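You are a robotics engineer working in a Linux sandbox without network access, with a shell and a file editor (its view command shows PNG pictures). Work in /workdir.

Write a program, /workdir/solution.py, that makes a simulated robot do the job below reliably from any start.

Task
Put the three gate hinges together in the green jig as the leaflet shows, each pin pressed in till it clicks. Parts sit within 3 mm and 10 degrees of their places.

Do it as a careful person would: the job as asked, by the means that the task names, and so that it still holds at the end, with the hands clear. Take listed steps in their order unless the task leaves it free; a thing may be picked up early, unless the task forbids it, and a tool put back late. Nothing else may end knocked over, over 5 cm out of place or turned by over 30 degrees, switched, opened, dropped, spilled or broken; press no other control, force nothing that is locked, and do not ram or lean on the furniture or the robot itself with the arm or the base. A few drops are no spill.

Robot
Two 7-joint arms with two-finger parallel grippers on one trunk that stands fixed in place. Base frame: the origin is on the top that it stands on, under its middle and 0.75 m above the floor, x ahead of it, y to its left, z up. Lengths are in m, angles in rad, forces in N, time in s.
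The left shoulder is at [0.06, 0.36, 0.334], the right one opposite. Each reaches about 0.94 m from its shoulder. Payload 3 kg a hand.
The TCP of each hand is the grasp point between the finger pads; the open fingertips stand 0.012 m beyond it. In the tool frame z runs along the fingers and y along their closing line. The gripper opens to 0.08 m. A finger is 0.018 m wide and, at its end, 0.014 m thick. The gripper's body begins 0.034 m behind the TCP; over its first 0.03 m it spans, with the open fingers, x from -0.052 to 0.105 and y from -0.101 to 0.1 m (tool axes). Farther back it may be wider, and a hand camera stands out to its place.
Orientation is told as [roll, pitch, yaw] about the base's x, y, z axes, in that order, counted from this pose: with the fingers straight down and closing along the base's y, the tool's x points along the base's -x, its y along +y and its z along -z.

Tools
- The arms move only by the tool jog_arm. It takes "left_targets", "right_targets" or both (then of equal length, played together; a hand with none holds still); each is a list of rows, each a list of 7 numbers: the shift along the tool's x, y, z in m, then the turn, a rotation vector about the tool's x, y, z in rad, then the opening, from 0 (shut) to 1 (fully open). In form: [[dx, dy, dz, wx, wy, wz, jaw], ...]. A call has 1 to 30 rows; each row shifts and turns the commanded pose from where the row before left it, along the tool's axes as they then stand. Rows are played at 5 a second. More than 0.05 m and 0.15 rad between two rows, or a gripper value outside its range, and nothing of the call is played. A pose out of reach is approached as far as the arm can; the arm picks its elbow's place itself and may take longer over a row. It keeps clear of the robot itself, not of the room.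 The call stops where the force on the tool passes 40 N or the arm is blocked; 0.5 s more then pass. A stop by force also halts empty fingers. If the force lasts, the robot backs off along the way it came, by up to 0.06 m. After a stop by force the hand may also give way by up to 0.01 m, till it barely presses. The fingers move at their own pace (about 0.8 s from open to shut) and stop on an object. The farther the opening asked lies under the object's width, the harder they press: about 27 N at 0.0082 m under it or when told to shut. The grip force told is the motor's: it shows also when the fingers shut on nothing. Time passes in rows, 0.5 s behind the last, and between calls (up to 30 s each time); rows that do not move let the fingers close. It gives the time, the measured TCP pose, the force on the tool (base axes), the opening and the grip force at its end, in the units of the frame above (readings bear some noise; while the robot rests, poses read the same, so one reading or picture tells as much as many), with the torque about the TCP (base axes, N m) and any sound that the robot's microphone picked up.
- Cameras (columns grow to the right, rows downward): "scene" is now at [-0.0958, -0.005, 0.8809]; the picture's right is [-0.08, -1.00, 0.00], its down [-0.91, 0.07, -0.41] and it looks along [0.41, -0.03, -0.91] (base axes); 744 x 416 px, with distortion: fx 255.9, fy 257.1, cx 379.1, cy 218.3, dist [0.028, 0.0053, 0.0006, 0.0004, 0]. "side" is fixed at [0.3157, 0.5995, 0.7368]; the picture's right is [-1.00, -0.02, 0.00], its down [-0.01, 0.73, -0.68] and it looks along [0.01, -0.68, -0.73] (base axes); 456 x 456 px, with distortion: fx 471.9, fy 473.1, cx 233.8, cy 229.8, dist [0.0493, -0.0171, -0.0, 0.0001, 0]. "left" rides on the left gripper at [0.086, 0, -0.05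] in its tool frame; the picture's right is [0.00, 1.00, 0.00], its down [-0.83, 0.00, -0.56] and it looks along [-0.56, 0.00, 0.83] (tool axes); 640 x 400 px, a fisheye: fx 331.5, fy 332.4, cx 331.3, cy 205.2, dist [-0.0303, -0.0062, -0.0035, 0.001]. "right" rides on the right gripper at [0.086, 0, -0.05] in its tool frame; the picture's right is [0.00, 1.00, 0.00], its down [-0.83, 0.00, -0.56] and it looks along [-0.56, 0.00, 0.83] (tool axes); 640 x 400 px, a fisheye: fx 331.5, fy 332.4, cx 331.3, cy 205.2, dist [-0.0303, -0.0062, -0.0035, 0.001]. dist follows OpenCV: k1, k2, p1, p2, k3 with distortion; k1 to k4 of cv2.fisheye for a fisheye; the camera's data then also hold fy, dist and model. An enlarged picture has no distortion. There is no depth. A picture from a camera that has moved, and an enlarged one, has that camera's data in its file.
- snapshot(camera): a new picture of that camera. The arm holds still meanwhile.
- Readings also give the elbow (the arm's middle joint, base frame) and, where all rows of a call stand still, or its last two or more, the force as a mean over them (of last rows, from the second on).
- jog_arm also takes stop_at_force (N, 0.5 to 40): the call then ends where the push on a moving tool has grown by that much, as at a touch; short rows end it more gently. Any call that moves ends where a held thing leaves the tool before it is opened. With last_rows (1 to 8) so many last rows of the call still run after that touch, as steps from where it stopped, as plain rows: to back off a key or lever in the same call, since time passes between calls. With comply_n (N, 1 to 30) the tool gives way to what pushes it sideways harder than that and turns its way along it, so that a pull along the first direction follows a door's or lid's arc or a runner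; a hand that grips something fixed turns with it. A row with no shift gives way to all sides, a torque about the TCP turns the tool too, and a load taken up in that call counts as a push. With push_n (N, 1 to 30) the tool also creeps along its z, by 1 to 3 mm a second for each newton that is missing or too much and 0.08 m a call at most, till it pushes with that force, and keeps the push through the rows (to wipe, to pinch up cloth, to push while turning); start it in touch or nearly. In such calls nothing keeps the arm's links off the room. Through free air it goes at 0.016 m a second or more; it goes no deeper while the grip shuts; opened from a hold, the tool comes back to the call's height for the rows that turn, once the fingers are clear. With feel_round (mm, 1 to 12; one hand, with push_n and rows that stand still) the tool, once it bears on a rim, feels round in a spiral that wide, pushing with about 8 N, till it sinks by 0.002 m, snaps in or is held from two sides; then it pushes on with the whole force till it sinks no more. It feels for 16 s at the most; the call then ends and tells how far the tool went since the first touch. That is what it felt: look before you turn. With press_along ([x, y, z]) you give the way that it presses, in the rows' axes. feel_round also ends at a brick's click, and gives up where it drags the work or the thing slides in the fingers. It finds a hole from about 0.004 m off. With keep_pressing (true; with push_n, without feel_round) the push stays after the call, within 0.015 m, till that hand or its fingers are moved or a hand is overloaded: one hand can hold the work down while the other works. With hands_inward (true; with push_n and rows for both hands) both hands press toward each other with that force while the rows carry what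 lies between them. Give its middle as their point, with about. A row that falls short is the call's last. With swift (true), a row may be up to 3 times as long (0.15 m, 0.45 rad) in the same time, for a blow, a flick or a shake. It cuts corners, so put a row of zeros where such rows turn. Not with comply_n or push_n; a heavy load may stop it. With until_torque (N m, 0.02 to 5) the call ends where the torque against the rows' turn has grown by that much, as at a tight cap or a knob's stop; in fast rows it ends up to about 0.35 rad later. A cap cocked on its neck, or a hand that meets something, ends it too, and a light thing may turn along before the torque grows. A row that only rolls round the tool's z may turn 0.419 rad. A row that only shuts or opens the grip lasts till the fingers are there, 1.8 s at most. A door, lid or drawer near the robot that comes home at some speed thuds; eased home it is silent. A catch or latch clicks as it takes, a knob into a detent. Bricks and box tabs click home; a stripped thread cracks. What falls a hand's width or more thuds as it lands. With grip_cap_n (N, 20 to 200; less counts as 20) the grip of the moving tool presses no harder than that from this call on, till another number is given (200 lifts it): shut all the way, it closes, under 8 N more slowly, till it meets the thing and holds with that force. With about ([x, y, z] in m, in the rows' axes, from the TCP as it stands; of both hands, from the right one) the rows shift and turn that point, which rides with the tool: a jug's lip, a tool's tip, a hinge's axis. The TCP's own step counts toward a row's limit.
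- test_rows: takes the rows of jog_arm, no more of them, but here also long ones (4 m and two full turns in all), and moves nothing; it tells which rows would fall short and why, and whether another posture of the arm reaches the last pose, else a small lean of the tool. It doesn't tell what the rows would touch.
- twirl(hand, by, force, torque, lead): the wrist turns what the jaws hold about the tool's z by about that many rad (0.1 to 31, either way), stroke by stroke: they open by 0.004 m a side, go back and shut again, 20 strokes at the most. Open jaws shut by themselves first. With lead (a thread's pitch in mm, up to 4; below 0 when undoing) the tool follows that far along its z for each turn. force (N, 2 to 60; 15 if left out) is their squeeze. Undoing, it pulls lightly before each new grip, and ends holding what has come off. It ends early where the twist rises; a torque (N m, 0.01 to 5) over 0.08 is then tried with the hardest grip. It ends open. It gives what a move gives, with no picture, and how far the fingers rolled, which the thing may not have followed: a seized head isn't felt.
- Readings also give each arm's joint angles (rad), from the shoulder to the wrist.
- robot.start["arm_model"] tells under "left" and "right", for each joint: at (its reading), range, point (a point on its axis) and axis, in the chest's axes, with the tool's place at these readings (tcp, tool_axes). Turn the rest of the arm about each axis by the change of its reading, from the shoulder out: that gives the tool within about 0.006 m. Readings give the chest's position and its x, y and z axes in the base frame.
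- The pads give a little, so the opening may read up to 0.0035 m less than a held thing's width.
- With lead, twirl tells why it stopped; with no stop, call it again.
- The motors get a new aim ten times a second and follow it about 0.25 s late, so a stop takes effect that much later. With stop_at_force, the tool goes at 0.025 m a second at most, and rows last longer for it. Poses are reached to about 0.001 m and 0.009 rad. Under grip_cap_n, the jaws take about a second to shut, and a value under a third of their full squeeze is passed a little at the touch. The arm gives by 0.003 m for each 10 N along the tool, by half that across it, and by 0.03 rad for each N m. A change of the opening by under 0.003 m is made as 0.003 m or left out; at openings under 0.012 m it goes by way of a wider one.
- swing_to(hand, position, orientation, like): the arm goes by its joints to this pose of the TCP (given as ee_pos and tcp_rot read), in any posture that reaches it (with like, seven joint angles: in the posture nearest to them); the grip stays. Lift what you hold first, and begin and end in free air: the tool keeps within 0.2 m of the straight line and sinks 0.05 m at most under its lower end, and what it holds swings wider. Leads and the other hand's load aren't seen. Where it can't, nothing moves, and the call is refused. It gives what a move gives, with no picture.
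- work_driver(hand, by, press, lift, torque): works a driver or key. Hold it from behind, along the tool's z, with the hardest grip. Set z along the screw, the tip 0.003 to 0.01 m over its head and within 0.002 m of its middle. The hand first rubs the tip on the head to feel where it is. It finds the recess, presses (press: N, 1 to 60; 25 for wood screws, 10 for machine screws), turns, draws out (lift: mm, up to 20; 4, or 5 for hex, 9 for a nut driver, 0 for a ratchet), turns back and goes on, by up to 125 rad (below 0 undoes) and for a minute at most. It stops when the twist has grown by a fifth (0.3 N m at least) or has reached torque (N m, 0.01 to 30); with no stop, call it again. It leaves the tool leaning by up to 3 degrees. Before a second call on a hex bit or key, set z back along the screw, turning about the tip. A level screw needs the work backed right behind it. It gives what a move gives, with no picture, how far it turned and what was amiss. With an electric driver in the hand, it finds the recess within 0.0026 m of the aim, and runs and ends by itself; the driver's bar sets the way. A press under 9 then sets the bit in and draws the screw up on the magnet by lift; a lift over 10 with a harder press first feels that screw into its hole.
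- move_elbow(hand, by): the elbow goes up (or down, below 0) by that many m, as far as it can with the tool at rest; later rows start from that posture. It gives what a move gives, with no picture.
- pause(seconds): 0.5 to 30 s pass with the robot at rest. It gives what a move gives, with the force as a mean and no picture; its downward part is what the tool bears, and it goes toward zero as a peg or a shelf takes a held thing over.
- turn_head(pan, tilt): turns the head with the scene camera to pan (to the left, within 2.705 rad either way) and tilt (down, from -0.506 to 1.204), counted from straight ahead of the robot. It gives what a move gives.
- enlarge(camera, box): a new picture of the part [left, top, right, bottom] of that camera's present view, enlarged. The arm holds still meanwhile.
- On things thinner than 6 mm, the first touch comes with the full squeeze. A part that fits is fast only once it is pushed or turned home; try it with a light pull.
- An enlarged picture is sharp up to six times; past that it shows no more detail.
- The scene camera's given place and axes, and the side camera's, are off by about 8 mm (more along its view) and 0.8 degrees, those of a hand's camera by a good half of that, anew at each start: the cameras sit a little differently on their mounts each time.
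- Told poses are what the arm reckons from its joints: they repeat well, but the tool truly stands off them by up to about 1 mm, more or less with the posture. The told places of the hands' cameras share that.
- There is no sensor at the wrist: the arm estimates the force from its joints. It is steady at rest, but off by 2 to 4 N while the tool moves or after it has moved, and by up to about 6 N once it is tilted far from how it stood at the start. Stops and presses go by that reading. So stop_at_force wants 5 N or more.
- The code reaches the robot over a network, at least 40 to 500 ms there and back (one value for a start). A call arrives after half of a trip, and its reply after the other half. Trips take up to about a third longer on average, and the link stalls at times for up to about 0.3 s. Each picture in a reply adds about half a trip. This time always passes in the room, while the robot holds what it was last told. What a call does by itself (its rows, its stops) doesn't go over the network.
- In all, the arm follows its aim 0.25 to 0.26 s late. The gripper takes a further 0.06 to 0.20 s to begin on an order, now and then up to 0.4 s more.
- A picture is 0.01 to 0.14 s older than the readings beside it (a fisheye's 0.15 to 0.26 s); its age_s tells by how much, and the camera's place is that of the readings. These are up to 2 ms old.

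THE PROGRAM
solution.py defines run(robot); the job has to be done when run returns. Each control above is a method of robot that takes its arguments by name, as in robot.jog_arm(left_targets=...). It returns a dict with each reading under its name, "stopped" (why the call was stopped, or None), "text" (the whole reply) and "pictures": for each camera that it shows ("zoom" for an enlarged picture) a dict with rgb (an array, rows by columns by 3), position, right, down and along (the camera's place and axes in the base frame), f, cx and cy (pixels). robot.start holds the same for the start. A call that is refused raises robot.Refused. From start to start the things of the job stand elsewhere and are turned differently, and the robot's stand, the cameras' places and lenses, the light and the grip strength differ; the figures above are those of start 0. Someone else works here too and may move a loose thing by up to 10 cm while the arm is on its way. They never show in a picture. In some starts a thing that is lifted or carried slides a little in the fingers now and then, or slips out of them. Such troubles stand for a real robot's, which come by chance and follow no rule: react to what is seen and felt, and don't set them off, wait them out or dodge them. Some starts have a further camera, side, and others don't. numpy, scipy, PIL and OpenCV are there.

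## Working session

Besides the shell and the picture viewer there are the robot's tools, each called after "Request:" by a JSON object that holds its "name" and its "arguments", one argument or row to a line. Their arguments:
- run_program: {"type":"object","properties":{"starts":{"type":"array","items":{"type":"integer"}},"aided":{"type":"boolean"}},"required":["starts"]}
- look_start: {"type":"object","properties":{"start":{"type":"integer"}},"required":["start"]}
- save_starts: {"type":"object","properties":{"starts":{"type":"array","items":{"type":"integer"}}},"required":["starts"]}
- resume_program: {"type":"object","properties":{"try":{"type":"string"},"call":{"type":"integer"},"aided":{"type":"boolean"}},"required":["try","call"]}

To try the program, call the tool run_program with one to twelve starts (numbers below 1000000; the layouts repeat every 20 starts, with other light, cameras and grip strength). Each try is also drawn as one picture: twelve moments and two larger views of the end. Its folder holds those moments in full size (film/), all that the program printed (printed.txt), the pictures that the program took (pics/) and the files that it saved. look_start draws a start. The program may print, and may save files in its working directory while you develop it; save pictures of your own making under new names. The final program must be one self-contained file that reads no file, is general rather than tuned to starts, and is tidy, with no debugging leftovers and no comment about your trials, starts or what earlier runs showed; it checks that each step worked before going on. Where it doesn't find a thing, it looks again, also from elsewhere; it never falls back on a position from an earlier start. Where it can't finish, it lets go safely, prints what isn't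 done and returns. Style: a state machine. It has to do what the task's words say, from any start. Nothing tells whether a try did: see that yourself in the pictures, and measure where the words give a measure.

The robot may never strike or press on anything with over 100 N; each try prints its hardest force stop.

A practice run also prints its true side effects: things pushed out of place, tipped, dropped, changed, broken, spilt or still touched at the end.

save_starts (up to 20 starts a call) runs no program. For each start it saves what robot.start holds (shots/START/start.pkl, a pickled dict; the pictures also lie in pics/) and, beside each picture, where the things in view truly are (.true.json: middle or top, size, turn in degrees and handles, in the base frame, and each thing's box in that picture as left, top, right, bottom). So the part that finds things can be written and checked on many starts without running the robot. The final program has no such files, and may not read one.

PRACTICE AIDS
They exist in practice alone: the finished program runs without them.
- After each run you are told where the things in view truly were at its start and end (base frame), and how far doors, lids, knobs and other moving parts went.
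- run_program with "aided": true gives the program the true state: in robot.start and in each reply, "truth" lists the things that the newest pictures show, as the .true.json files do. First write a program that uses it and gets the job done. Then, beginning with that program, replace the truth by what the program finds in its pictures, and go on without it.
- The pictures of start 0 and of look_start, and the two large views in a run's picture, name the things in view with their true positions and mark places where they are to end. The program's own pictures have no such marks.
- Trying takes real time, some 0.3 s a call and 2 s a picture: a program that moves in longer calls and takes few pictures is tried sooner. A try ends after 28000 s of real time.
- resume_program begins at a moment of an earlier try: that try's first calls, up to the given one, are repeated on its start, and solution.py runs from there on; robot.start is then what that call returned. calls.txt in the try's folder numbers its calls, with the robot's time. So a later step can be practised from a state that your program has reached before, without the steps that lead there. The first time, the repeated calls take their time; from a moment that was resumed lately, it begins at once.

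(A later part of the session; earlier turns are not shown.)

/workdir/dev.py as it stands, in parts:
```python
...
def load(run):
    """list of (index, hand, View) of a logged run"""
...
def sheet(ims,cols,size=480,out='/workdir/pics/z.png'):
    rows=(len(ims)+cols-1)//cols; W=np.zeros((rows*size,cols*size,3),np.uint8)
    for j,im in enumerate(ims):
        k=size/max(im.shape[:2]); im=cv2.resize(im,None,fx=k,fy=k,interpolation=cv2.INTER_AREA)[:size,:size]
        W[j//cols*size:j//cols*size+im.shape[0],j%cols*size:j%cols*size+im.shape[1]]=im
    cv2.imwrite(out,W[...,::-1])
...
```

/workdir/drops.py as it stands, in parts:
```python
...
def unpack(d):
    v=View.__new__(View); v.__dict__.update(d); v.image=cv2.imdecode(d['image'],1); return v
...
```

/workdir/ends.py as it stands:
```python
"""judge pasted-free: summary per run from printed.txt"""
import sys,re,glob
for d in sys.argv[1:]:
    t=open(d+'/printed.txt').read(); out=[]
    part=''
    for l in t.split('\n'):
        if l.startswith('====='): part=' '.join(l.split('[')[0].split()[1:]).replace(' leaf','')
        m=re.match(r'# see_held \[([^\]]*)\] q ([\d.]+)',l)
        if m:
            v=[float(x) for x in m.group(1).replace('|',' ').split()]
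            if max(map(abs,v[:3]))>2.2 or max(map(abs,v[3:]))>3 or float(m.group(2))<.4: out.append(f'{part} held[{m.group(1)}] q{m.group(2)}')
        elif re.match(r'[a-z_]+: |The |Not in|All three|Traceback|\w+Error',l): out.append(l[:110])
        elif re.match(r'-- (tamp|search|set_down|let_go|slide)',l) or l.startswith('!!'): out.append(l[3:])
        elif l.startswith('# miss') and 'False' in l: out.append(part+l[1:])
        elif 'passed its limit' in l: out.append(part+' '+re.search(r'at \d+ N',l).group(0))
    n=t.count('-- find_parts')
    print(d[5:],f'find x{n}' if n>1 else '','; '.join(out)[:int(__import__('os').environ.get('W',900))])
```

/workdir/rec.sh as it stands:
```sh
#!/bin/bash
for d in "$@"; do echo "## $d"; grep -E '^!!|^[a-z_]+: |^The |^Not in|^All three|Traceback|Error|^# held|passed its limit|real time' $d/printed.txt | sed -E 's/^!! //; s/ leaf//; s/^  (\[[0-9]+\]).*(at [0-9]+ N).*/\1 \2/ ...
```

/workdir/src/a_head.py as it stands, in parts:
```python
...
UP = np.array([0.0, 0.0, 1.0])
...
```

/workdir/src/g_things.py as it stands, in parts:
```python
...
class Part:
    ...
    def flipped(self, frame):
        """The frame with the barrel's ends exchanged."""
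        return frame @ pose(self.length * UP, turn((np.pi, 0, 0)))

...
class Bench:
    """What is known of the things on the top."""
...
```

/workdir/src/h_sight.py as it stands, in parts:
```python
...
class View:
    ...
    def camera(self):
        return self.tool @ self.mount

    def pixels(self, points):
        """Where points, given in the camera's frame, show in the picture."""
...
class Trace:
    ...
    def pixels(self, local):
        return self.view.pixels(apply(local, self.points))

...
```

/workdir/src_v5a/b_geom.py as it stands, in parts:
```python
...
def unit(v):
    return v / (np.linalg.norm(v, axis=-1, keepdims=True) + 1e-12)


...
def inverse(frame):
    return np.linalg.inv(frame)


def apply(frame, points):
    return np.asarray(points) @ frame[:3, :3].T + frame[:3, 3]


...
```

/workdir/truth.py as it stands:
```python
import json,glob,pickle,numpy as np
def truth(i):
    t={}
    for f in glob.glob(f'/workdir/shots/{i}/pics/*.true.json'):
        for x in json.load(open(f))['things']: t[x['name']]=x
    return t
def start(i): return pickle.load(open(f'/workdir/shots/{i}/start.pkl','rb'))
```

View /workdir/pics/z.png

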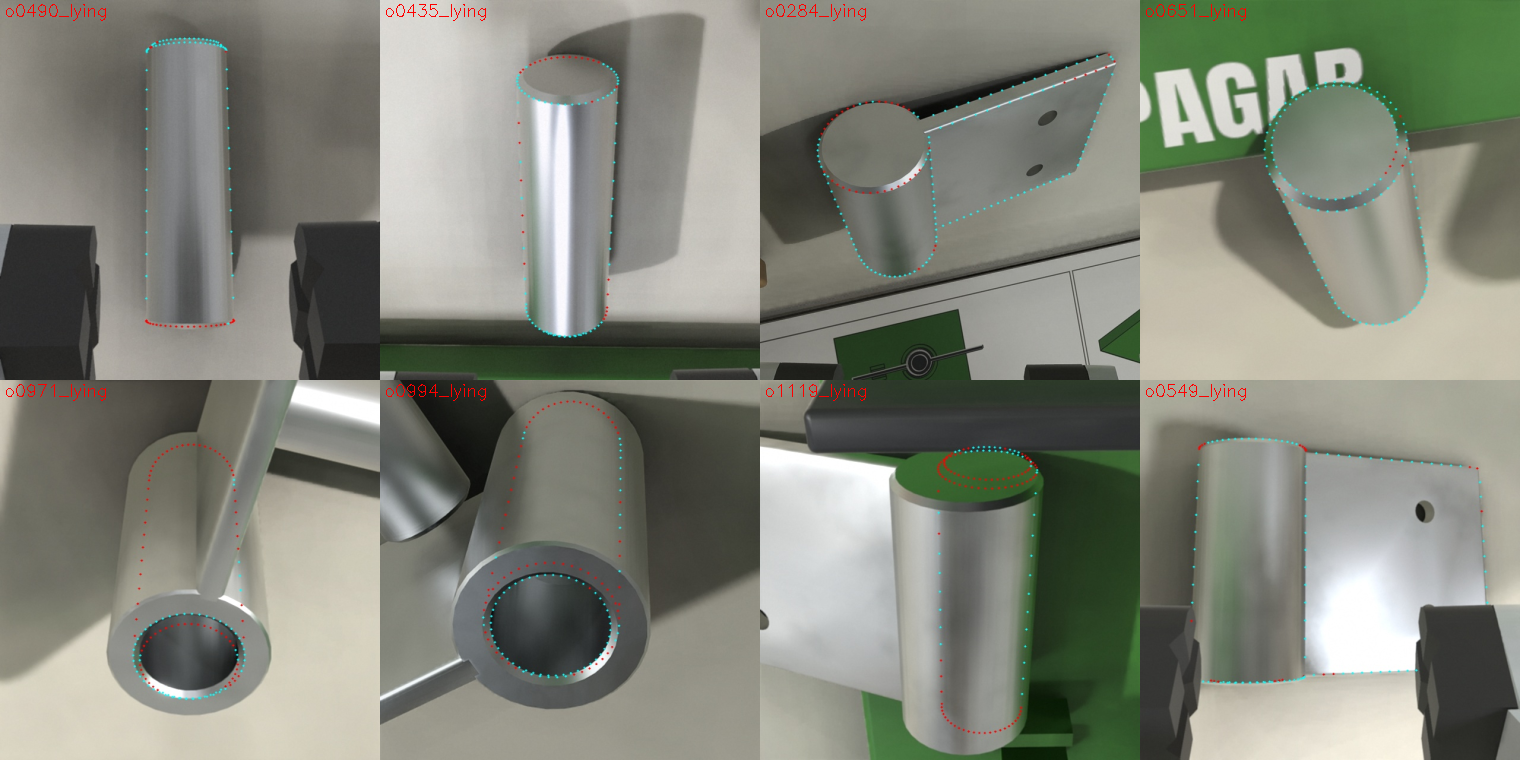

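```bash
cd /workdir; ls runs | tail -12; cat drops.py; cat t78.py; W=90 ./rec.sh runs/028*_2 | grep -v '^# held' | head -70
```

```text
027_start1
027_start10
027_start12
027_start2
027_start4
027_start5
027_start7
027_start9
028_start1
028_start12
028_start2
028_start5
from dev import *
exec(compile(open('/workdir/src/j_scout.py').read(),'j_scout','exec'))
def unpack(d):
    v=View.__new__(View); v.__dict__.update(d); v.image=cv2.imdecode(d['image'],1); return v
def files(pat='027_*'): return sorted(glob.glob(f'/workdir/runs/{pat}/drop*.pkl'))
def case(f,pics=True):
    d=pickle.load(open(f,'rb')); b=Bench(); b.jig,b.leaflet,b.surveyed=d['jig'],d['leaflet'],True
    for p,(fr,h,s) in zip(b.parts,d['parts']): p.frame,p.home,p.seated=fr,h,s
    d['bench'],d['part']=b,b.parts[d['index']]; d['name']=f.split('start')[1].replace('/drop',':')[:-4]
    if pics: d['scans']=[[unpack(v) for v in s] for s in d['scans']]
    d['true']=d['now'].get(tname(d['part'])); return d
def centre(part,frame): return apply(frame,((part.reach-part.radius)/2 if part.reach else 0,0,part.height/2))
def tname(p): return SIZES[p.size]+' '+TNAME[p.kind]
def zoomed(scan,place,half=.085):
    """a virtual enlarged view, stitched from the tiles"""
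    w=scan[0]; C=w.camera; z=unit(place-C[:3,3]); x=unit(np.cross(C[:3,1],z)); R=np.c_[x,np.cross(z,x),z]
    v=View.__new__(View); v.__dict__.update(w.__dict__); v.mount=inverse(w.tool)@pose(C[:3,3],R); v.fisheye=None
    f=320*np.linalg.norm(place-C[:3,3])/half; v.focal=np.array([f,f]); v.centre=np.array([319.5,319.5]); v.size=np.array([640,640])
    X,Y=np.meshgrid((np.arange(640)-319.5)/f,(np.arange(640)-319.5)/f); P=apply(v.camera,.3*np.stack([X,Y,1+0*X],-1)); im=np.zeros((640,640,3),np.uint8)
    for t in scan:
        px=t.pixels(apply(inverse(t.camera),P)); ok=t.holds(px,1); im[ok]=sample(t.image,px)[ok]
    v.image=im; return v
import sys,glob
k=int(sys.argv[1]); only=sys.argv[2:]; sys.argv=sys.argv[:1]
exec(open('offsim.py').read())
h=open('harness2.py').read(); exec(h[h.index('def gname'):])
F={**pickle.load(open('fits0.pkl','rb')),**pickle.load(open('fits1.pkl','rb'))}
for n in only or sorted(F)[k::2]:
    f,q,fr,e=F[n]
    if (e>3.5 or lean_of(fr)<.01 and n!="1:07") and not only: continue
    d=pickle.load(open(f,'rb')); job=Job.__new__(Job); B=job.bench=Bench(); B.jig,B.leaflet,B.surveyed=d['jig'],d['leaflet'],True
    for p,(a,hh,s) in zip(B.parts,d['parts']): p.frame,p.home,p.seated=a,hh,s
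    rig=job.rig=KRig({h+'_joint angles':d['joints'][h] for h in HANDS}); job.pilot=Pilot(rig,B); job.held=None
    p=job.part=B.parts[d['index']]; p.frame=fr; out=['sp%d'%len(spare_places(B,p))]; t0=time.process_time()
    for _ in range(4):
        was=p.frame
        try:
            c=job.choose_grip(); h=job.hand; rig.aim[h]=job.grip.width+LOOSE_PLAY; out.append(gname(job)+' c%.1f+%.1f'%(job.grip.cost,c[0].cost) if job.grip.rests or _==0 else 'ok')
            st=job.pilot.take_up(c); rig.jog(h,st.tool); job.held=inverse(st.tool)@p.frame; p.frame=None
            rig.aim[h]=job.grip.width; rig.jog(h,shifted(st.tool,LIFT*UP)); job.pilot.load[h]=p.balls(job.held)
            if not job.grip.rests: break
            rig.jog(h,shifted(rig.tool(h),.03*UP))
            p.frame=p.upright(p.plainest(job.bring_over(job.grip.rests,LIFT,[]))); job.forget_load(); out.append(str(np.round(p.frame[:2,3],2)))
        except Trouble as e:
            out.append('!'+str(e)[:20]); p.frame=was; job.hand='left'; job.forget_load(); job.hand='right'; job.forget_load()
            if 'no grip' in str(e): break
    print(n,p.name.replace(' leaf',''),'t%.0f %.0fs'%(np.degrees(lean_of(fr)),time.process_time()-t0),' | '.join(out),flush=True)
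## runs/028*_2grep: runs/028*_2/printed.txt: No such file or directory
```

```bash
cd /workdir; W=100 ./rec.sh runs/028_start2 | grep -v '^# held' | head -75; grep -n -A8 'def gname' harness2.py; cat dev.py | head -30
```

```text
## runs/028_start2
carry: forced drop of medium lower
look 151 [.25 .2 ] q.23 at[.252 .196 .121] lean180 TRUE [.173 .27 .013] t90
changes [[.17 .23] [.17 .31] [.22 .18] [.24 .33]]
look 180 [.17 .23] q.43 at[.172 .27 .013] lean92 TRUE [.173 .27 .013] t90
approach: no grip on the medium lower is in reach
look 196 [.17 .27] q.40 at[.173 .27 .012] lean89 TRUE [.173 .27 .013] t90
approach: no grip on the medium lower is in reach
look 212 [.17 .27] q.34 at[.172 .269 .012] lean89 TRUE [.173 .27 .013] t90
changes [[.17 .23] [.18 .3] [.08 -.05] [.22 .18]]
look 240 [.17 .23] q.38 at[.172 .27 .011] lean90 TRUE [.173 .27 .013] t90
approach: no grip on the medium lower is in reach
carry: forced drop of large lower
look 276 [ .39 -. ] q.20 at[.388 .002 .097] lean180 TRUE [.404 .071 .009] t90
changes [[.38 .09] [.18 .3] [.17 .23] [.23 .24]]
look 305 [.38 .09] q.43 at[.404 .071 .009] lean91 TRUE [.404 .071 .009] t90
grip 305 l w56 at[58 -8 28] a90 pick1 roll-1 ->lean90 slant1 camv
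look 342 [.5 .34] q.42 at[.5 .339 .009] lean90 TRUE [.501 .34 .009] t90
grip 342 l w56 at[23 -2 28] a90 pick0 roll-0 ->lean90 slant1 cam^
look 378 [.5 .34] q.39 at[.5 .34 .009] lean90 TRUE [.501 .34 .009] t90
grip 378 l w56 at[23 -2 28] a90 pick1 roll-0 ->lean90 slant1 cam^
look 412 [.5 .34] q.44 at[.5 .34 .009] lean90 TRUE [.5 .34 .009] t90
grip 412 l w56 at[23 -2 28] a90 pick0 roll-0 ->lean90 slant1 cam^
look 448 [.5 .34] q.38 at[.5 .34 .009] lean90 TRUE [.5 .34 .009] t90
grip 448 l w56 at[23 -2 28] a90 pick1 roll0 ->lean90 slant1 cam^
look 484 [.5 .34] q.47 at[.501 .34 .009] lean90 TRUE [.501 .34 .009] t90
grip 484 l w56 at[23 -2 28] a90 pick0 roll-0 ->lean90 slant1 cam^
look 519 [.5 .34] q.39 at[.5 .34 .009] lean90 TRUE [.501 .34 .009] t90
grip 519 l w56 at[23 -2 28] a90 pick1 roll-0 ->lean90 slant1 cam^
[526] at 40 N
grasp: the large lower is not in the hand
look 546 [.5 .34] q.44 at[.501 .34 .009] lean90 TRUE [.501 .34 .009] t90
grip 546 l w56 at[58 -8 28] a90 pick1 roll-0 ->lean90 slant1 camv
look 582 [.5 .34] q.47 at[.5 .34 .009] lean90 TRUE [.5 .34 .009] t90
grip 582 l w56 at[58 -8 28] a90 pick0 roll0 ->lean90 slant1 camv
look 618 [.5 .34] q.42 at[.5 .339 .009] lean90 TRUE [.5 .339 .009] t90
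carry: forced drop of small pin
look 652 [ .2 -.03] q.14 at[ .197 -.066 .025] lean0 TRUE [.208 -.091 .006] t90
changes [[.18 .3] [.17 .23] [.22 -.1] [.49 .28]]
look 682 [.18 .3 ] q.21 at[.171 .291 .017] lean90 TRUE [.208 -.091 .006] t90
look 694 [.17 .23] q.24 at[.19 .259 .006] lean90 TRUE [.208 -.091 .006] t90
look 706 [ .22 -.1 ] q.24 at[ .209 -.091 .006] lean90 TRUE [.208 -.091 .006] t90
look 721 [.49 .28] q.15 at[.502 .301 .006] lean90 TRUE [.208 -.091 .006] t90
look 734 [.23 .18] q.13 at[.188 .218 .067] lean0 TRUE [.208 -.091 .006] t90
look 749 [.25 .33] q.16 at[.221 .332 .067] lean0 TRUE [.208 -.091 .006] t90
look 763 [.23 .24] q.23 at[.191 .259 .017] lean90 TRUE [.208 -.091 .006] t90
look 775 [.3 .2] q.14 at[.303 .165 .017] lean90 TRUE [.208 -.091 .006] t90
grip 775 r w52 at[11 0 26] a90 pick40 roll0 ->lean90 slant40 cam^
grasp: the fingers do not get round the small pin
approach: no grip on the small pin is in reach
look 804 [.19 .26] q.24 at[.191 .258 .017] lean90 TRUE [.208 -.091 .006] t90
changes [[.17 .23] [.18 .3] [.22 -.1] [.23 .24]]
look 832 [.17 .23] q.20 at[.189 .258 .006] lean90 TRUE [.208 -.091 .006] t90
look 846 [.18 .3 ] q.22 at[.171 .291 .018] lean90 TRUE [.208 -.091 .006] t90
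look 858 [ .22 -.1 ] q.26 at[ .21 -.091 .006] lean90 TRUE [.208 -.091 .006] t90
grip 858 r w52 at[ 7 0 26] a90 pick10 roll0 ->lean90 slant10 cam^
[864] at 64 N
grasp: the fingers do not get round the small pin
grip 867 r w52 at[ 6 0 26] a90 pick0 roll-0 ->lean90 slant0 cam^
grasp: the fingers do not get round the small pin
grip 877 l w12 at[ 8 0 26] a105 pick15 roll0 ->lean90 slant15 camv
look 920 [ .46 -.34] q.23 at[ .461 -.341 .006] lean90 TRUE [.462 -.339 .006] t90
changes [[.18 .3] [.18 .23] [.46 -.35] [.5 .28]]
look 950 [.18 .3 ] q.23 at[.171 .289 .017] lean90 TRUE [.462 -.339 .006] t90
look 962 [.18 .23] q.24 at[.19 .259 .006] lean90 TRUE [.462 -.339 .006] t90
look 976 [ .46 -.35] q.24 at[ .462 -.34 .006] lean90 TRUE [.462 -.339 .006] t90
look 991 [.5 .28] q.14 at[.5 .303 .017] lean90 TRUE [.462 -.339 .006] t90
look 1003 [.23 .24] q.23 at[.192 .26 .017] lean90 TRUE [.462 -.339 .006] t90
look 1015 [.23 .19] q.14 at[.188 .222 .036] lean0 TRUE [.462 -.339 .006] t90
look 1029 [.24 .33] q.14 at[.232 .33 .052] lean0 TRUE [.462 -.339 .006] t90
look 1041 [.3 .2] q.19 at[.333 .222 .06 ] lean0 TRUE [.462 -.339 .006] t90
grip 1041 r w12 at[ 8 0 52] a45 pick45 roll-0 ->lean0 slant45 camv
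look 1072 [ .34 -.42] q.48 at[ .342 -.421 .025] lean0 TRUE [.342 -.42 .026] t0
grip 1072 l w12 at[ 0 0 46] a20 pick20 roll0
carry: forced drop of small washer
51:def gname(job):
52-    g=job.grip; t=g.tools[0]; w=job.part.frame@t; D=np.degrees
53-    return '%s w%.0f at%s a%.0f pick%.0f roll%.0f'%(job.hand[0],g.width*1e3,np.round(t[:3,3]*1e3).astype(int),180-D(lean_of(t)),180-D(lean_of(w)),D(np.arcsin(w[2,1])))+(' ->lean%.0f slant%.0f cam%s'%(D(lean_of(g.rests[0])),180-D(lean_of(g.rests[0]@t)),'^' if (g.rests[0]@t)[2,0]>0 else 'v') if g.rests else '')
import glob,pickle,time
for f in sorted(glob.glob('/workdir/src/[a-i]_*.py')): exec(compile(open(f).read(),f,'exec'))
exec(open('/workdir/devlib.py').read())
from truth import truth,start
np.set_printoptions(precision=3,suppress=True,linewidth=200)
def load(run):
    """list of (index, hand, View) of a logged run"""
    L=pickle.load(open(f'/workdir/runs/{run}/log.pkl','rb'))
    class R: start=L[0][2]
    rig=Rig(R); told={h:inverse(rig.tool(h))@camera_pose(R.start['pictures'][h]) for h in HANDS}; out=[]
    for i,(n,k,r) in enumerate(L[1:],1):
        if 'left_ee_pos' in r: rig.reading=r
        if k.get('camera') in HANDS:
            h=k['camera']; p=dict(list(r['pictures'].values())[0]); p['rgb']=p['rgb'] if p['rgb'].ndim==3 else cv2.imdecode(p['rgb'],1); v=View(p,told[h],told[h],rig.opening(h)); v.hand=h; v.i=i; out.append(v)
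    return out,told,L
def draw(view,items,screens=(),up=1):
    im=np.clip(view.image,0,255).astype(np.uint8).copy()
    if up!=1: im=cv2.resize(im,None,fx=up,fy=up,interpolation=cv2.INTER_CUBIC)
    for shape,frame in items:
        t=Trace(view,shape,frame,screens); loc=inverse(view.camera)@frame
        gap,clear=t.offsets(loc,.2*MM); ok=clear*np.exp(-.5*(gap/max(.6,.15*MM*t.scale))**2)
        for p,o in zip(t.pixels(loc),ok): cv2.circle(im,tuple(int(v*16) for v in (p+.5)*up-.5),20,(0,255,255) if o>.4 else (255,0,0),-1,cv2.LINE_AA,4)
    return im
def sheet(ims,cols,size=480,out='/workdir/pics/z.png'):
    rows=(len(ims)+cols-1)//cols; W=np.zeros((rows*size,cols*size,3),np.uint8)
    for j,im in enumerate(ims):
        k=size/max(im.shape[:2]); im=cv2.resize(im,None,fx=k,fy=k,interpolation=cv2.INTER_AREA)[:size,:size]
        W[j//cols*size:j//cols*size+im.shape[0],j%cols*size:j%cols*size+im.shape[1]]=im
    cv2.imwrite(out,W[...,::-1])
def parts_of(hand,q,other):
```

```bash
cd /workdir; cat > looks.py <<'E'
from drops import *
def lfiles(pat='028_*'): return sorted(glob.glob(f'/workdir/runs/{pat}/look*.pkl'))
def look(f,pics=True):
    d=pickle.load(open(f,'rb')); b=Bench(); b.jig,b.leaflet,b.surveyed=d['jig'],d['leaflet'],True
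    for p,(fr,h,s) in zip(b.parts,d['parts']): p.frame,p.home,p.seated=fr,h,s
    d['bench'],d['part']=b,b.parts[d['index']]; d['name']=f.split('runs/0')[1].replace('_start','.').replace('/look0',':').replace('/look',':')[:-4]
    d['part'].lost_at=d['lost']
    if pics: d['views']=[unpack(v) for v in d['views']]
    d['err']=np.linalg.norm(apply(d['fit'][1],d['part'].middle)-d['true']['centre']) if d['true'] else 9
    return d
E
cat > t81.py <<'E'
from looks import *
ims=[]
for f in lfiles():
    d=look(f); p=d['part']; q,fr=d['fit']
    if p.kind!='lower leaf' or d['err']>.004: continue
    out=[]
    for way in (fr,p.flipped(fr)):
        top=apply(way,p.length*UP); c=[unit(v.camera[:3,3]-top)@way[:3,2] for v in d['views']]; out.append(np.round(max(c),2))
        v=d['views'][int(np.argmax(c))]
        if max(c)>.05:
            x,y=v.pixels(apply(inverse(v.camera),top)).astype(int); im=cv2.copyMakeBorder(v.image,*[300]*4,0)[y+240:y+360,x+240:x+360].copy()
            if im.size: im=cv2.resize(im,(180,180),interpolation=cv2.INTER_CUBIC); cv2.putText(im,d['name'][3:]+(' T' if way is fr else ' F')+'%.2f'%max(c),(2,12),0,.45,(255,0,0)); ims.append(im)
    print(d['name'],p.name,'q%.2f'%q,'z',np.round(fr[:3,2],2),'lost.z %.2f'%(fr[:3,2]@d['lost'][:3,2]),out,len(d['views']))
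sheet(ims[:40],8,180)
E
python3 t81.py
```

```text
28.1:125 small lower leaf q0.50 z [0. 0. 1.] lost.z 1.00 [np.float64(0.98), np.float64(-0.89)] 3
28.1:178 medium lower leaf q0.57 z [0. 0. 1.] lost.z 1.00 [np.float64(0.98), np.float64(-0.89)] 3
28.12:156 small lower leaf q0.50 z [0. 0. 1.] lost.z 1.00 [np.float64(0.96), np.float64(-0.95)] 3
28.12:241 medium lower leaf q0.34 z [-0.39  0.92 -0.02] lost.z -0.02 [np.float64(0.15), np.float64(0.22)] 3
28.12:275 medium lower leaf q0.39 z [-1.  0.  0.] lost.z 1.00 [np.float64(0.14), np.float64(-0.09)] 3
28.12:327 medium lower leaf q0.37 z [ 0.5  -0.86 -0.01] lost.z -1.00 [np.float64(0.0), np.float64(0.32)] 3
28.12:362 medium lower leaf q0.42 z [-0.5  -0.87 -0.  ] lost.z -1.00 [np.float64(0.17), np.float64(0.17)] 3
28.12:399 medium lower leaf q0.36 z [ 0.51 -0.86 -0.01] lost.z -1.00 [np.float64(0.0), np.float64(0.32)] 3
28.12:434 medium lower leaf q0.43 z [-0.5  -0.86 -0.  ] lost.z -1.00 [np.float64(0.16), np.float64(0.17)] 3
28.12:471 medium lower leaf q0.38 z [ 0.51 -0.86 -0.  ] lost.z -1.00 [np.float64(0.01), np.float64(0.31)] 3
28.12:506 medium lower leaf q0.46 z [-0.5  -0.86 -0.  ] lost.z -1.00 [np.float64(0.16), np.float64(0.17)] 3
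28.12:543 medium lower leaf q0.37 z [-0.5   0.86  0.  ] lost.z 1.00 [np.float64(0.31), np.float64(0.02)] 3
28.2:180 medium lower leaf q0.43 z [-1.   -0.01 -0.03] lost.z -0.05 [np.float64(-0.23), np.float64(0.28)] 3
28.2:196 medium lower leaf q0.40 z [1.   0.01 0.02] lost.z -1.00 [np.float64(0.26), np.float64(-0.22)] 3
28.2:212 medium lower leaf q0.34 z [-1.   -0.03  0.01] lost.z -1.00 [np.float64(-0.19), np.float64(0.23)] 3
28.2:240 medium lower leaf q0.38 z [1.   0.02 0.  ] lost.z 1.00 [np.float64(0.25), np.float64(-0.19)] 3
28.2:305 large lower leaf q0.43 z [ 0.23  0.97 -0.02] lost.z -0.03 [np.float64(0.23), np.float64(0.16)] 3
28.2:342 large lower leaf q0.42 z [-0.5   0.87  0.  ] lost.z 1.00 [np.float64(0.3), np.float64(0.01)] 3
28.2:378 large lower leaf q0.39 z [-0.5   0.87  0.  ] lost.z 1.00 [np.float64(0.3), np.float64(0.01)] 3
28.2:412 large lower leaf q0.44 z [-0.5   0.87  0.  ] lost.z 1.00 [np.float64(0.3), np.float64(0.01)] 3
28.2:448 large lower leaf q0.38 z [-0.49  0.87 -0.  ] lost.z 1.00 [np.float64(0.3), np.float64(0.01)] 3
28.2:484 large lower leaf q0.47 z [-0.5   0.87  0.  ] lost.z 1.00 [np.float64(0.3), np.float64(0.01)] 3
28.2:519 large lower leaf q0.39 z [-0.5   0.87  0.  ] lost.z 1.00 [np.float64(0.3), np.float64(0.01)] 3
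28.2:546 large lower leaf q0.44 z [-0.5   0.87 -0.  ] lost.z 1.00 [np.float64(0.3), np.float64(0.01)] 3
28.2:582 large lower leaf q0.47 z [-0.5   0.87  0.  ] lost.z 1.00 [np.float64(0.3), np.float64(0.01)] 3
28.2:618 large lower leaf q0.42 z [-0.51  0.86  0.  ] lost.z 1.00 [np.float64(0.3), np.float64(0.01)] 3
28.5:178 medium lower leaf q0.43 z [-0.13 -0.89  0.43] lost.z 0.43 [np.float64(0.58), np.float64(-0.17)] 3
28.5:227 medium lower leaf q0.39 z [0. 0. 1.] lost.z 1.00 [np.float64(0.98), np.float64(-0.94)] 3
```

View /workdir/pics/z.png

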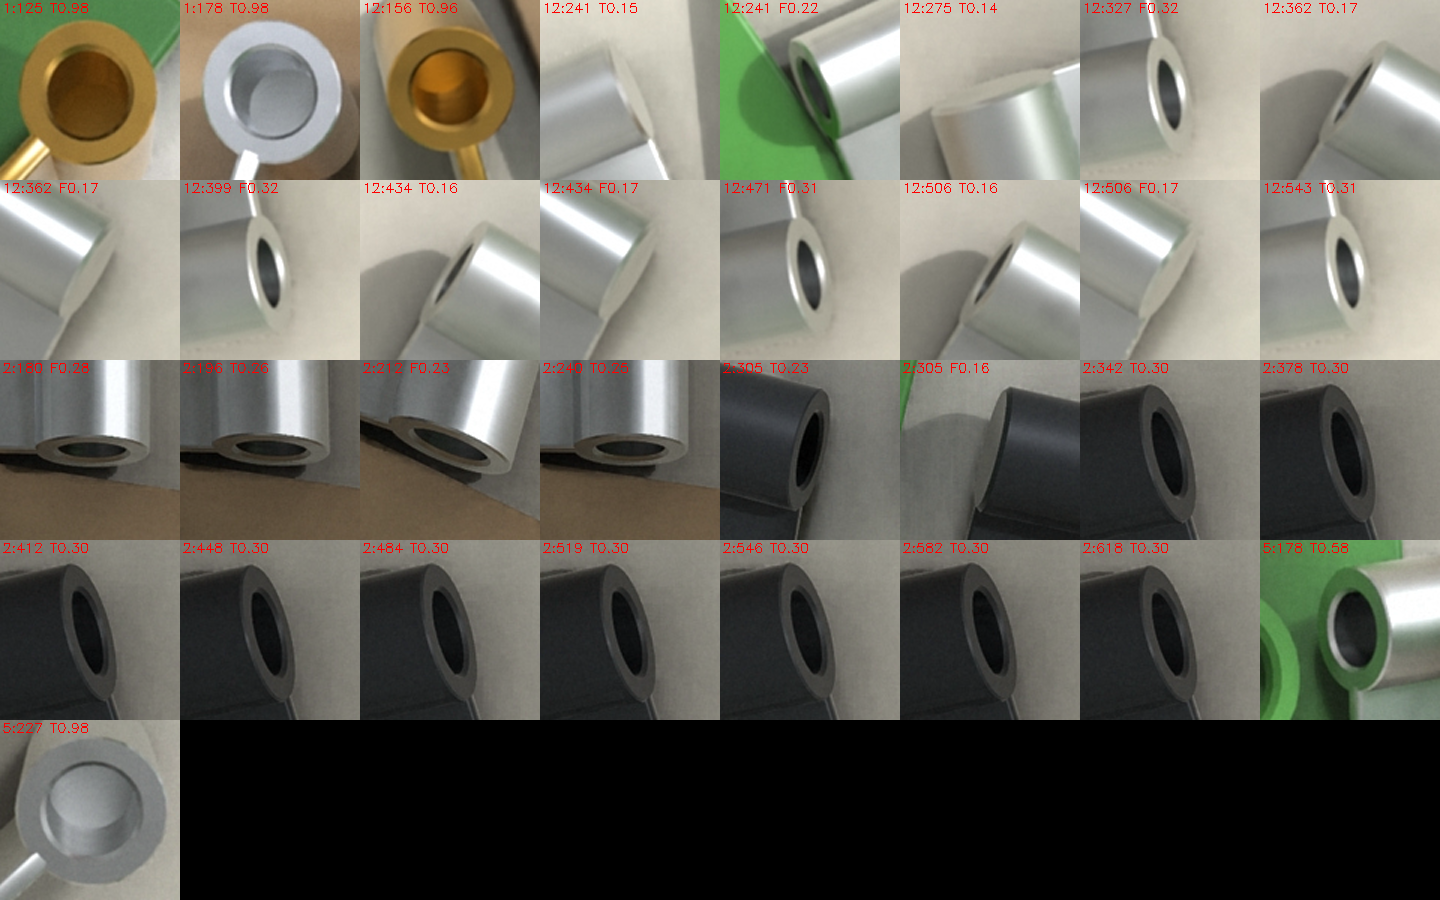

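```bash
cd /workdir; cat > t82.py <<'E'
from looks import *
ims=[]
for f in lfiles():
    d=look(f); p=d['part']; q,fr=d['fit']
    if p.kind!='pin' or d['err']>.004: continue
    for v in d['views']:
        a,b=v.pixels(apply(inverse(v.camera)@fr,[(0,0,0),(0,0,p.length)])); m=(a+b)/2; ang=np.degrees(np.arctan2(*(b-a)[::-1]))
        M=cv2.getRotationMatrix2D(tuple(m),ang,1.7); M[:,2]+=np.array([250,55])-m
        im=cv2.warpAffine(v.image,M,(500,110),flags=cv2.INTER_CUBIC); cv2.putText(im,d['name'][3:]+' q%.2f'%q,(2,12),0,.45,(255,0,0)); ims.append(im)
    while len(ims)%3: ims.append(0*ims[0])
    print(d['name'],p.name,'q%.2f'%q,'z',np.round(fr[:3,2],2),d['true']['tilt'],v.image.shape)
cv2.imwrite('pics/z.png',np.vstack([np.hstack(ims[i:i+3]) for i in range(0,min(len(ims),36),3)])[...,::-1])
E
python3 t82.py
```

```text
28.1:347 medium pin q0.53 z [0. 0. 1.] 0 (640, 640, 3)
28.1:430 large pin q0.38 z [-1.    0.03  0.  ] 90 (640, 640, 3)
28.1:460 large pin q0.32 z [ 0.5  -0.87  0.  ] 90 (640, 640, 3)
28.1:484 large pin q0.27 z [ 0.5  -0.87  0.01] 90 (640, 640, 3)
28.1:520 large pin q0.53 z [0. 0. 1.] 180 (640, 640, 3)
28.12:646 large pin q0.39 z [-0.61  0.69  0.39] 68 (640, 640, 3)
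28.12:682 large pin q0.23 z [-0.51 -0.86  0.01] 90 (640, 640, 3)
28.12:843 large pin q0.18 z [0.51 0.86 0.  ] 90 (640, 640, 3)
28.2:706 small pin q0.24 z [-0.71  0.7   0.  ] 90 (640, 640, 3)
28.2:858 small pin q0.26 z [-0.72  0.7   0.  ] 90 (640, 640, 3)
28.2:920 small pin q0.23 z [-0.5   0.87  0.  ] 90 (640, 640, 3)
28.2:976 small pin q0.24 z [ 0.5  -0.87  0.  ] 90 (640, 640, 3)
28.2:1072 small pin q0.48 z [0. 0. 1.] 0 (640, 640, 3)
28.5:369 medium pin q0.33 z [0. 0. 1.] 0 (640, 640, 3)
28.5:395 medium pin q0.51 z [0. 0. 1.] 0 (640, 640, 3)
```

View /workdir/pics/z.png

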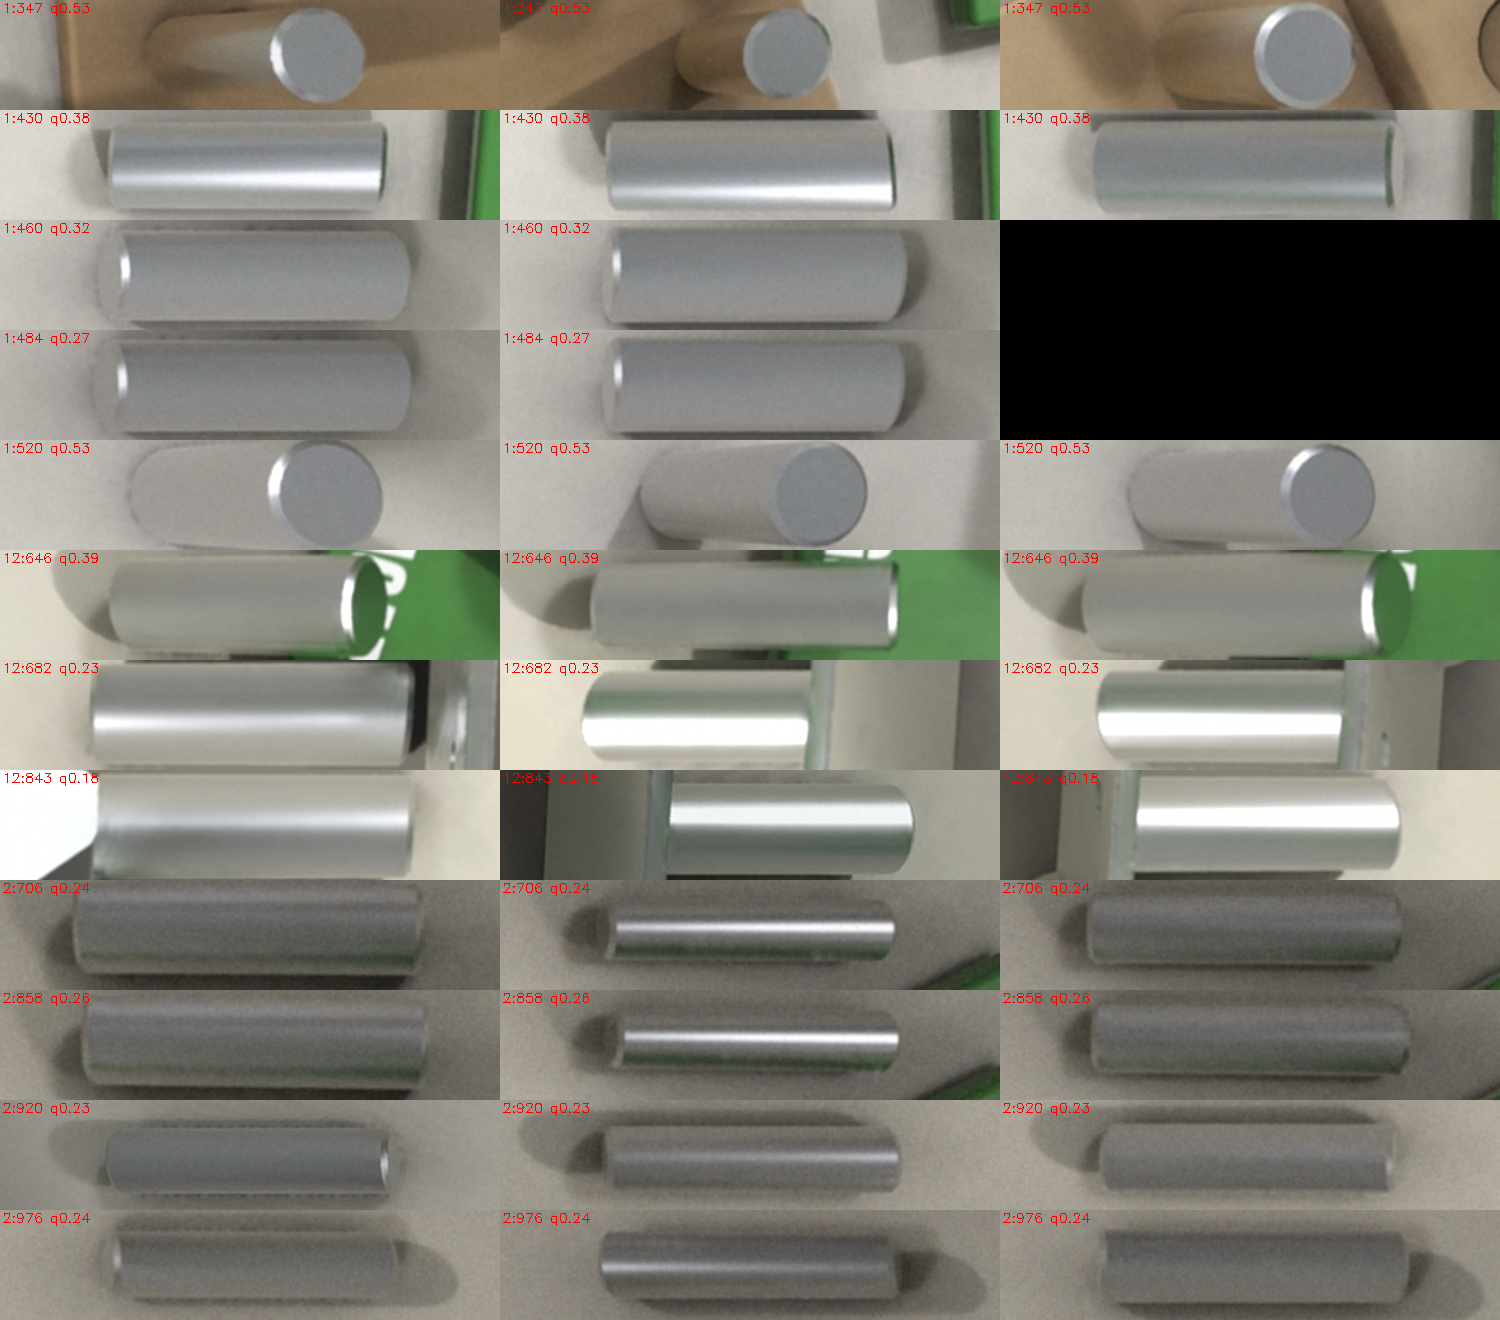

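```bash
cd /workdir; awk '/look 520/{f=1} f' runs/028_start1/printed.txt | head -50 | cut -c1-200; sed -n '528,560p' runs/028_start1/calls.txt | cut -c1-160; python3 ends.py runs/028_start1 | cut -c1-400; ls runs/028_start1 | grep -v -E '^(o0|look|chg)'
```

```text
!! look 520 [ 0.5  -0.32] q0.53 at[ 0.5   -0.318  0.025] lean0 TRUE [0.5, -0.318, 0.026] t180
# note large pin [224.1 -369.2 -46.6 | 0.0 -0.0 -39.8] False [0.68 0.64 0.36 0.32]
===== large pin [ 0.4997 -0.3183 -0.0006] 137
# grip r w16 at[ 0  0 46] a0 pick0 roll0 cost 0.37 slack 89
!! grip 520 r w16 at[ 0  0 46] a0 pick0 roll0
  [521] 836s jog_arm r  p[0.4123, -0.3175, 0.1934] r[-0.002, 0.431, -0.002] F[0.7, 0.4, -1.1] w0.0244 
  [522] 839s swing_to r  p[0.4999, -0.3182, 0.0953] r[-0.004, 0.002, -0.229] F[0.7, 1.2, 0.3] w0.0244 dq 0.01 
  [524] 840s pause r {'seconds': 0.5} p[0.4998, -0.3182, 0.0953] r[-0.004, 0.002, -0.229] F[0.5, 1.2, 0.3] w0.0244 
# see_lying [0.2 -0.2 0.2 | -0.1 -0.0 0.0] q 0.81
# lying at[ 0.5   -0.318  0.026] lean0 TRUE [0.5, -0.318, 0.026] t180
-- grasp
  [526] 844s jog_arm r {'stop_at_force': 8} p[0.4998, -0.3183, 0.0434] r[0.007, -0.003, -0.229] F[0.7, -0.3, -0.1] w0.0244 
# miss [-0.1 0.2 -2.2 | 0.4 -0.3 0.1] True
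# see_lying [-0.2 0.0 0.4 | -0.0 -0.0 -0.0] q 0.75
# lying at[ 0.5   -0.318  0.026] lean0 TRUE [0.5, -0.318, 0.026] t180
  [528] 846s jog_arm r  p[0.4998, -0.3184, 0.0435] r[0.007, -0.003, -0.229] F[0.6, -0.4, -0.1] w0.0161 
  [529] 848s jog_arm r  p[0.5002, -0.3181, 0.0929] r[0.007, -0.001, -0.229] F[0.2, -0.7, -1.1] w0.0161 
# see_held [0.3 0.8 -0.2 | -0.6 -0.1 0.0] q 0.73 5
-- carry
  [531] 850s swing_to r  p[0.462, -0.2802, 0.0881] r[0.0, 0.009, -0.117] F[0.5, 0.4, -0.8] w0.0161 dq 0.07 
  [532] 851s swing_to r  p[0.525, -0.2428, 0.2132] r[0.117, 0.012, -0.141] F[0.0, 1.1, -2.2] w0.0161 dq 0.07 
  [533] 853s swing_to r  p[0.2757, 0.0515, 0.133] r[-0.005, -0.002, 0.813] F[0.6, -0.2, -1.4] w0.0161 dq 0.05 
  [535] 855s pause r {'seconds': 0.5} p[0.2761, 0.0513, 0.1333] r[-0.006, -0.002, 0.811] F[0.7, -0.2, -1.4] w0.0161 
# see_held [0.0 -0.0 0.1 | 0.0 0.0 -0.0] q 0.77 5
# see_socket [-0.6 -0.5 0.1 | 0.0 -0.0 -0.0] q 0.69
# see_seat [-0.2 -0.2 -0.1 | 0.1 -0.4 -0.1] q 0.65
-- insert
  [538] 857s jog_arm r  p[0.2751, 0.05, 0.1167] r[0.002, 0.0, 0.82] F[0.8, 0.5, -0.6] w0.0161 
  [539] 860s jog_arm r {'stop_at_force': 10} p[0.275, 0.0508, 0.0892] r[0.002, 0.0, 0.81] F[0.3, 0.8, 0.8] w0.0161 
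# miss [0.1 0.6 -0.2 | 0.1 0.2 -0.2] True
  [540] 862s jog_arm r {'push_n': 16} p[0.2752, 0.0513, 0.0892] r[-0.002, 0.0, 0.81] F[-1.8, -3.2, 15.7] w0.0161 
  [541] 865s jog_arm r {'push_n': 22} p[0.2753, 0.0515, 0.0893] r[0.0, -0.005, 0.812] F[-1.0, -3.4, 19.6] w0.0161 
  [542] 867s jog_arm r {'push_n': 28} p[0.2754, 0.052, 0.0893] r[0.0, -0.007, 0.81] F[-1.7, -5.2, 27.0] w0.0161 
-- release
  [543] 869s jog_arm r  p[0.2752, 0.052, 0.0889] r[0.0, -0.007, 0.812] F[0.4, 0.6, 0.0] w0.026 
  [544] 870s jog_arm r  p[0.2745, 0.0505, 0.122] r[0.0, -0.007, 0.812] F[0.0, 0.9, -0.9] w0.026 
-- tamp
  [545] 872s swing_to r  p[0.2757, 0.0512, 0.1538] r[0.003, -0.003, 0.787] F[-0.2, -0.8, -0.8] w0.026 dq 0.01 
  [547] 873s pause r {'seconds': 0.5} p[0.2756, 0.0513, 0.1536] r[0.003, -0.003, 0.787] F[-0.2, -0.7, -1.0] w0.026 
  [548] 874s jog_arm r  p[0.2757, 0.0514, 0.1537] r[-0.001, 0.0, 0.787] F[-0.4, -0.3, -0.8] w0.0 
# see_socket [-0.4 -0.2 0.0 | 0.0 -0.0 -0.1] q 0.70
  [550] 878s jog_arm r {'stop_at_force': 10} p[0.2759, 0.0505, 0.1105] r[-0.001, 0.0, 0.787] F[0.7, 0.1, 1.0] w0.0 
# miss [0.7 -0.1 0.4 | -0.1 -0.0 0.2] True
  [551] 880s jog_arm r {'push_n': 22} p[0.276, 0.0517, 0.1104] r[0.0, -0.002, 0.787] F[-2.0, -4.8, 22.3] w0.0 
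  [552] 883s jog_arm r {'push_n': 30} p[0.2763, 0.052, 0.1104] r[0.0, -0.004, 0.78] F[-3.1, -7.1, 29.7] w0.0 
  [553] 884s jog_arm r  p[0.2757, 0.0502, 0.1415] r[0.0, -0.002, 0.778] F[1.1, 0.5, -1.2] w0.0 
  [554] 885s jog_arm r  p[0.2753, 0.0505, 0.1417] r[0.0, -0.002, 0.778] F[1.3, 0.6, -1.1] w0.04 
-- check
# see_socket [-0.6 -0.4 0.2 | 0.0 -0.0 -0.1] q 0.69
# note large pin [-0.3 0.5 -0.2 | -0.5 -0.0 0.0] True [0.79 0.46 0.18 0.23]
528 845.8 s jog_arm
529 847.6 s jog_arm
530 847.8 s enlarge
531 849.6 s swing_to
532 851.1 s swing_to
533 853.4 s swing_to
534 853.5 s test_rows
535 854.7 s pause
536 854.9 s enlarge
537 855.4 s enlarge
538 856.8 s jog_arm
539 860.0 s jog_arm
540 862.3 s jog_arm
541 864.6 s jog_arm
542 866.9 s jog_arm
543 868.9 s jog_arm
544 870.2 s jog_arm
545 871.6 s swing_to
546 871.8 s test_rows
547 873.1 s pause
548 874.4 s jog_arm
549 874.6 s enlarge
550 878.0 s jog_arm
551 880.3 s jog_arm
552 882.6 s jog_arm
553 883.9 s jog_arm
554 885.3 s jog_arm
555 885.5 s enlarge
556 888.1 s jog_arm
557 890.9 s swing_to
558 894.2 s swing_to
559 894.4 s test_rows
560 895.6 s pause
028_start1  carry: forced drop of small lower leaf; search; look 125 [0.25 0.05] q0.50 at[0.248 0.095 0.033] lean0 TRUE [0.248, 0.095, 0.033] t0; grip 125 r w21 at[ 0  0 34] a0 pick0 roll0; carry: forced drop of medium lower leaf; search; look 178 [0.27 0.14] q0.57 at[0.263 0.182 0.035] lean0 TRUE [0.263, 0.182, 0.036] t0; grip 178 r w24 at[ 0  0 41] a0 pick0 roll0; carry: forced drop of medium pi
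calls.txt
film
film.png
log.pkl
pics
printed.txt
solution.py
```

```bash
cd /workdir; ls runs/028_start1/pics | wc -l; ls runs/028_start1/pics | tail -3; ls runs/028_start1/o0[345]*; python3 - <<'E'
import cv2,numpy as np,glob
fs=['runs/028_start1/o0435_lying.jpg','runs/028_start1/o0527_lying.jpg']+sorted(glob.glob('runs/028_start1/o035*_lying.jpg'))[-1:]
cv2.imwrite('pics/z.png',np.hstack([cv2.resize(cv2.imread(f),(520,520)) for f in fs]))
E
```

```text
474
915_zoom.png
919_zoom.json
919_zoom.png
runs/028_start1/o0354_lying.jpg
runs/028_start1/o0356_lying.jpg
runs/028_start1/o0435_lying.jpg
runs/028_start1/o0439_held.jpg
runs/028_start1/o0445_held.jpg
runs/028_start1/o0490_lying.jpg
runs/028_start1/o0494_held.jpg
runs/028_start1/o0500_held.jpg
runs/028_start1/o0525_lying.jpg
runs/028_start1/o0527_lying.jpg
```

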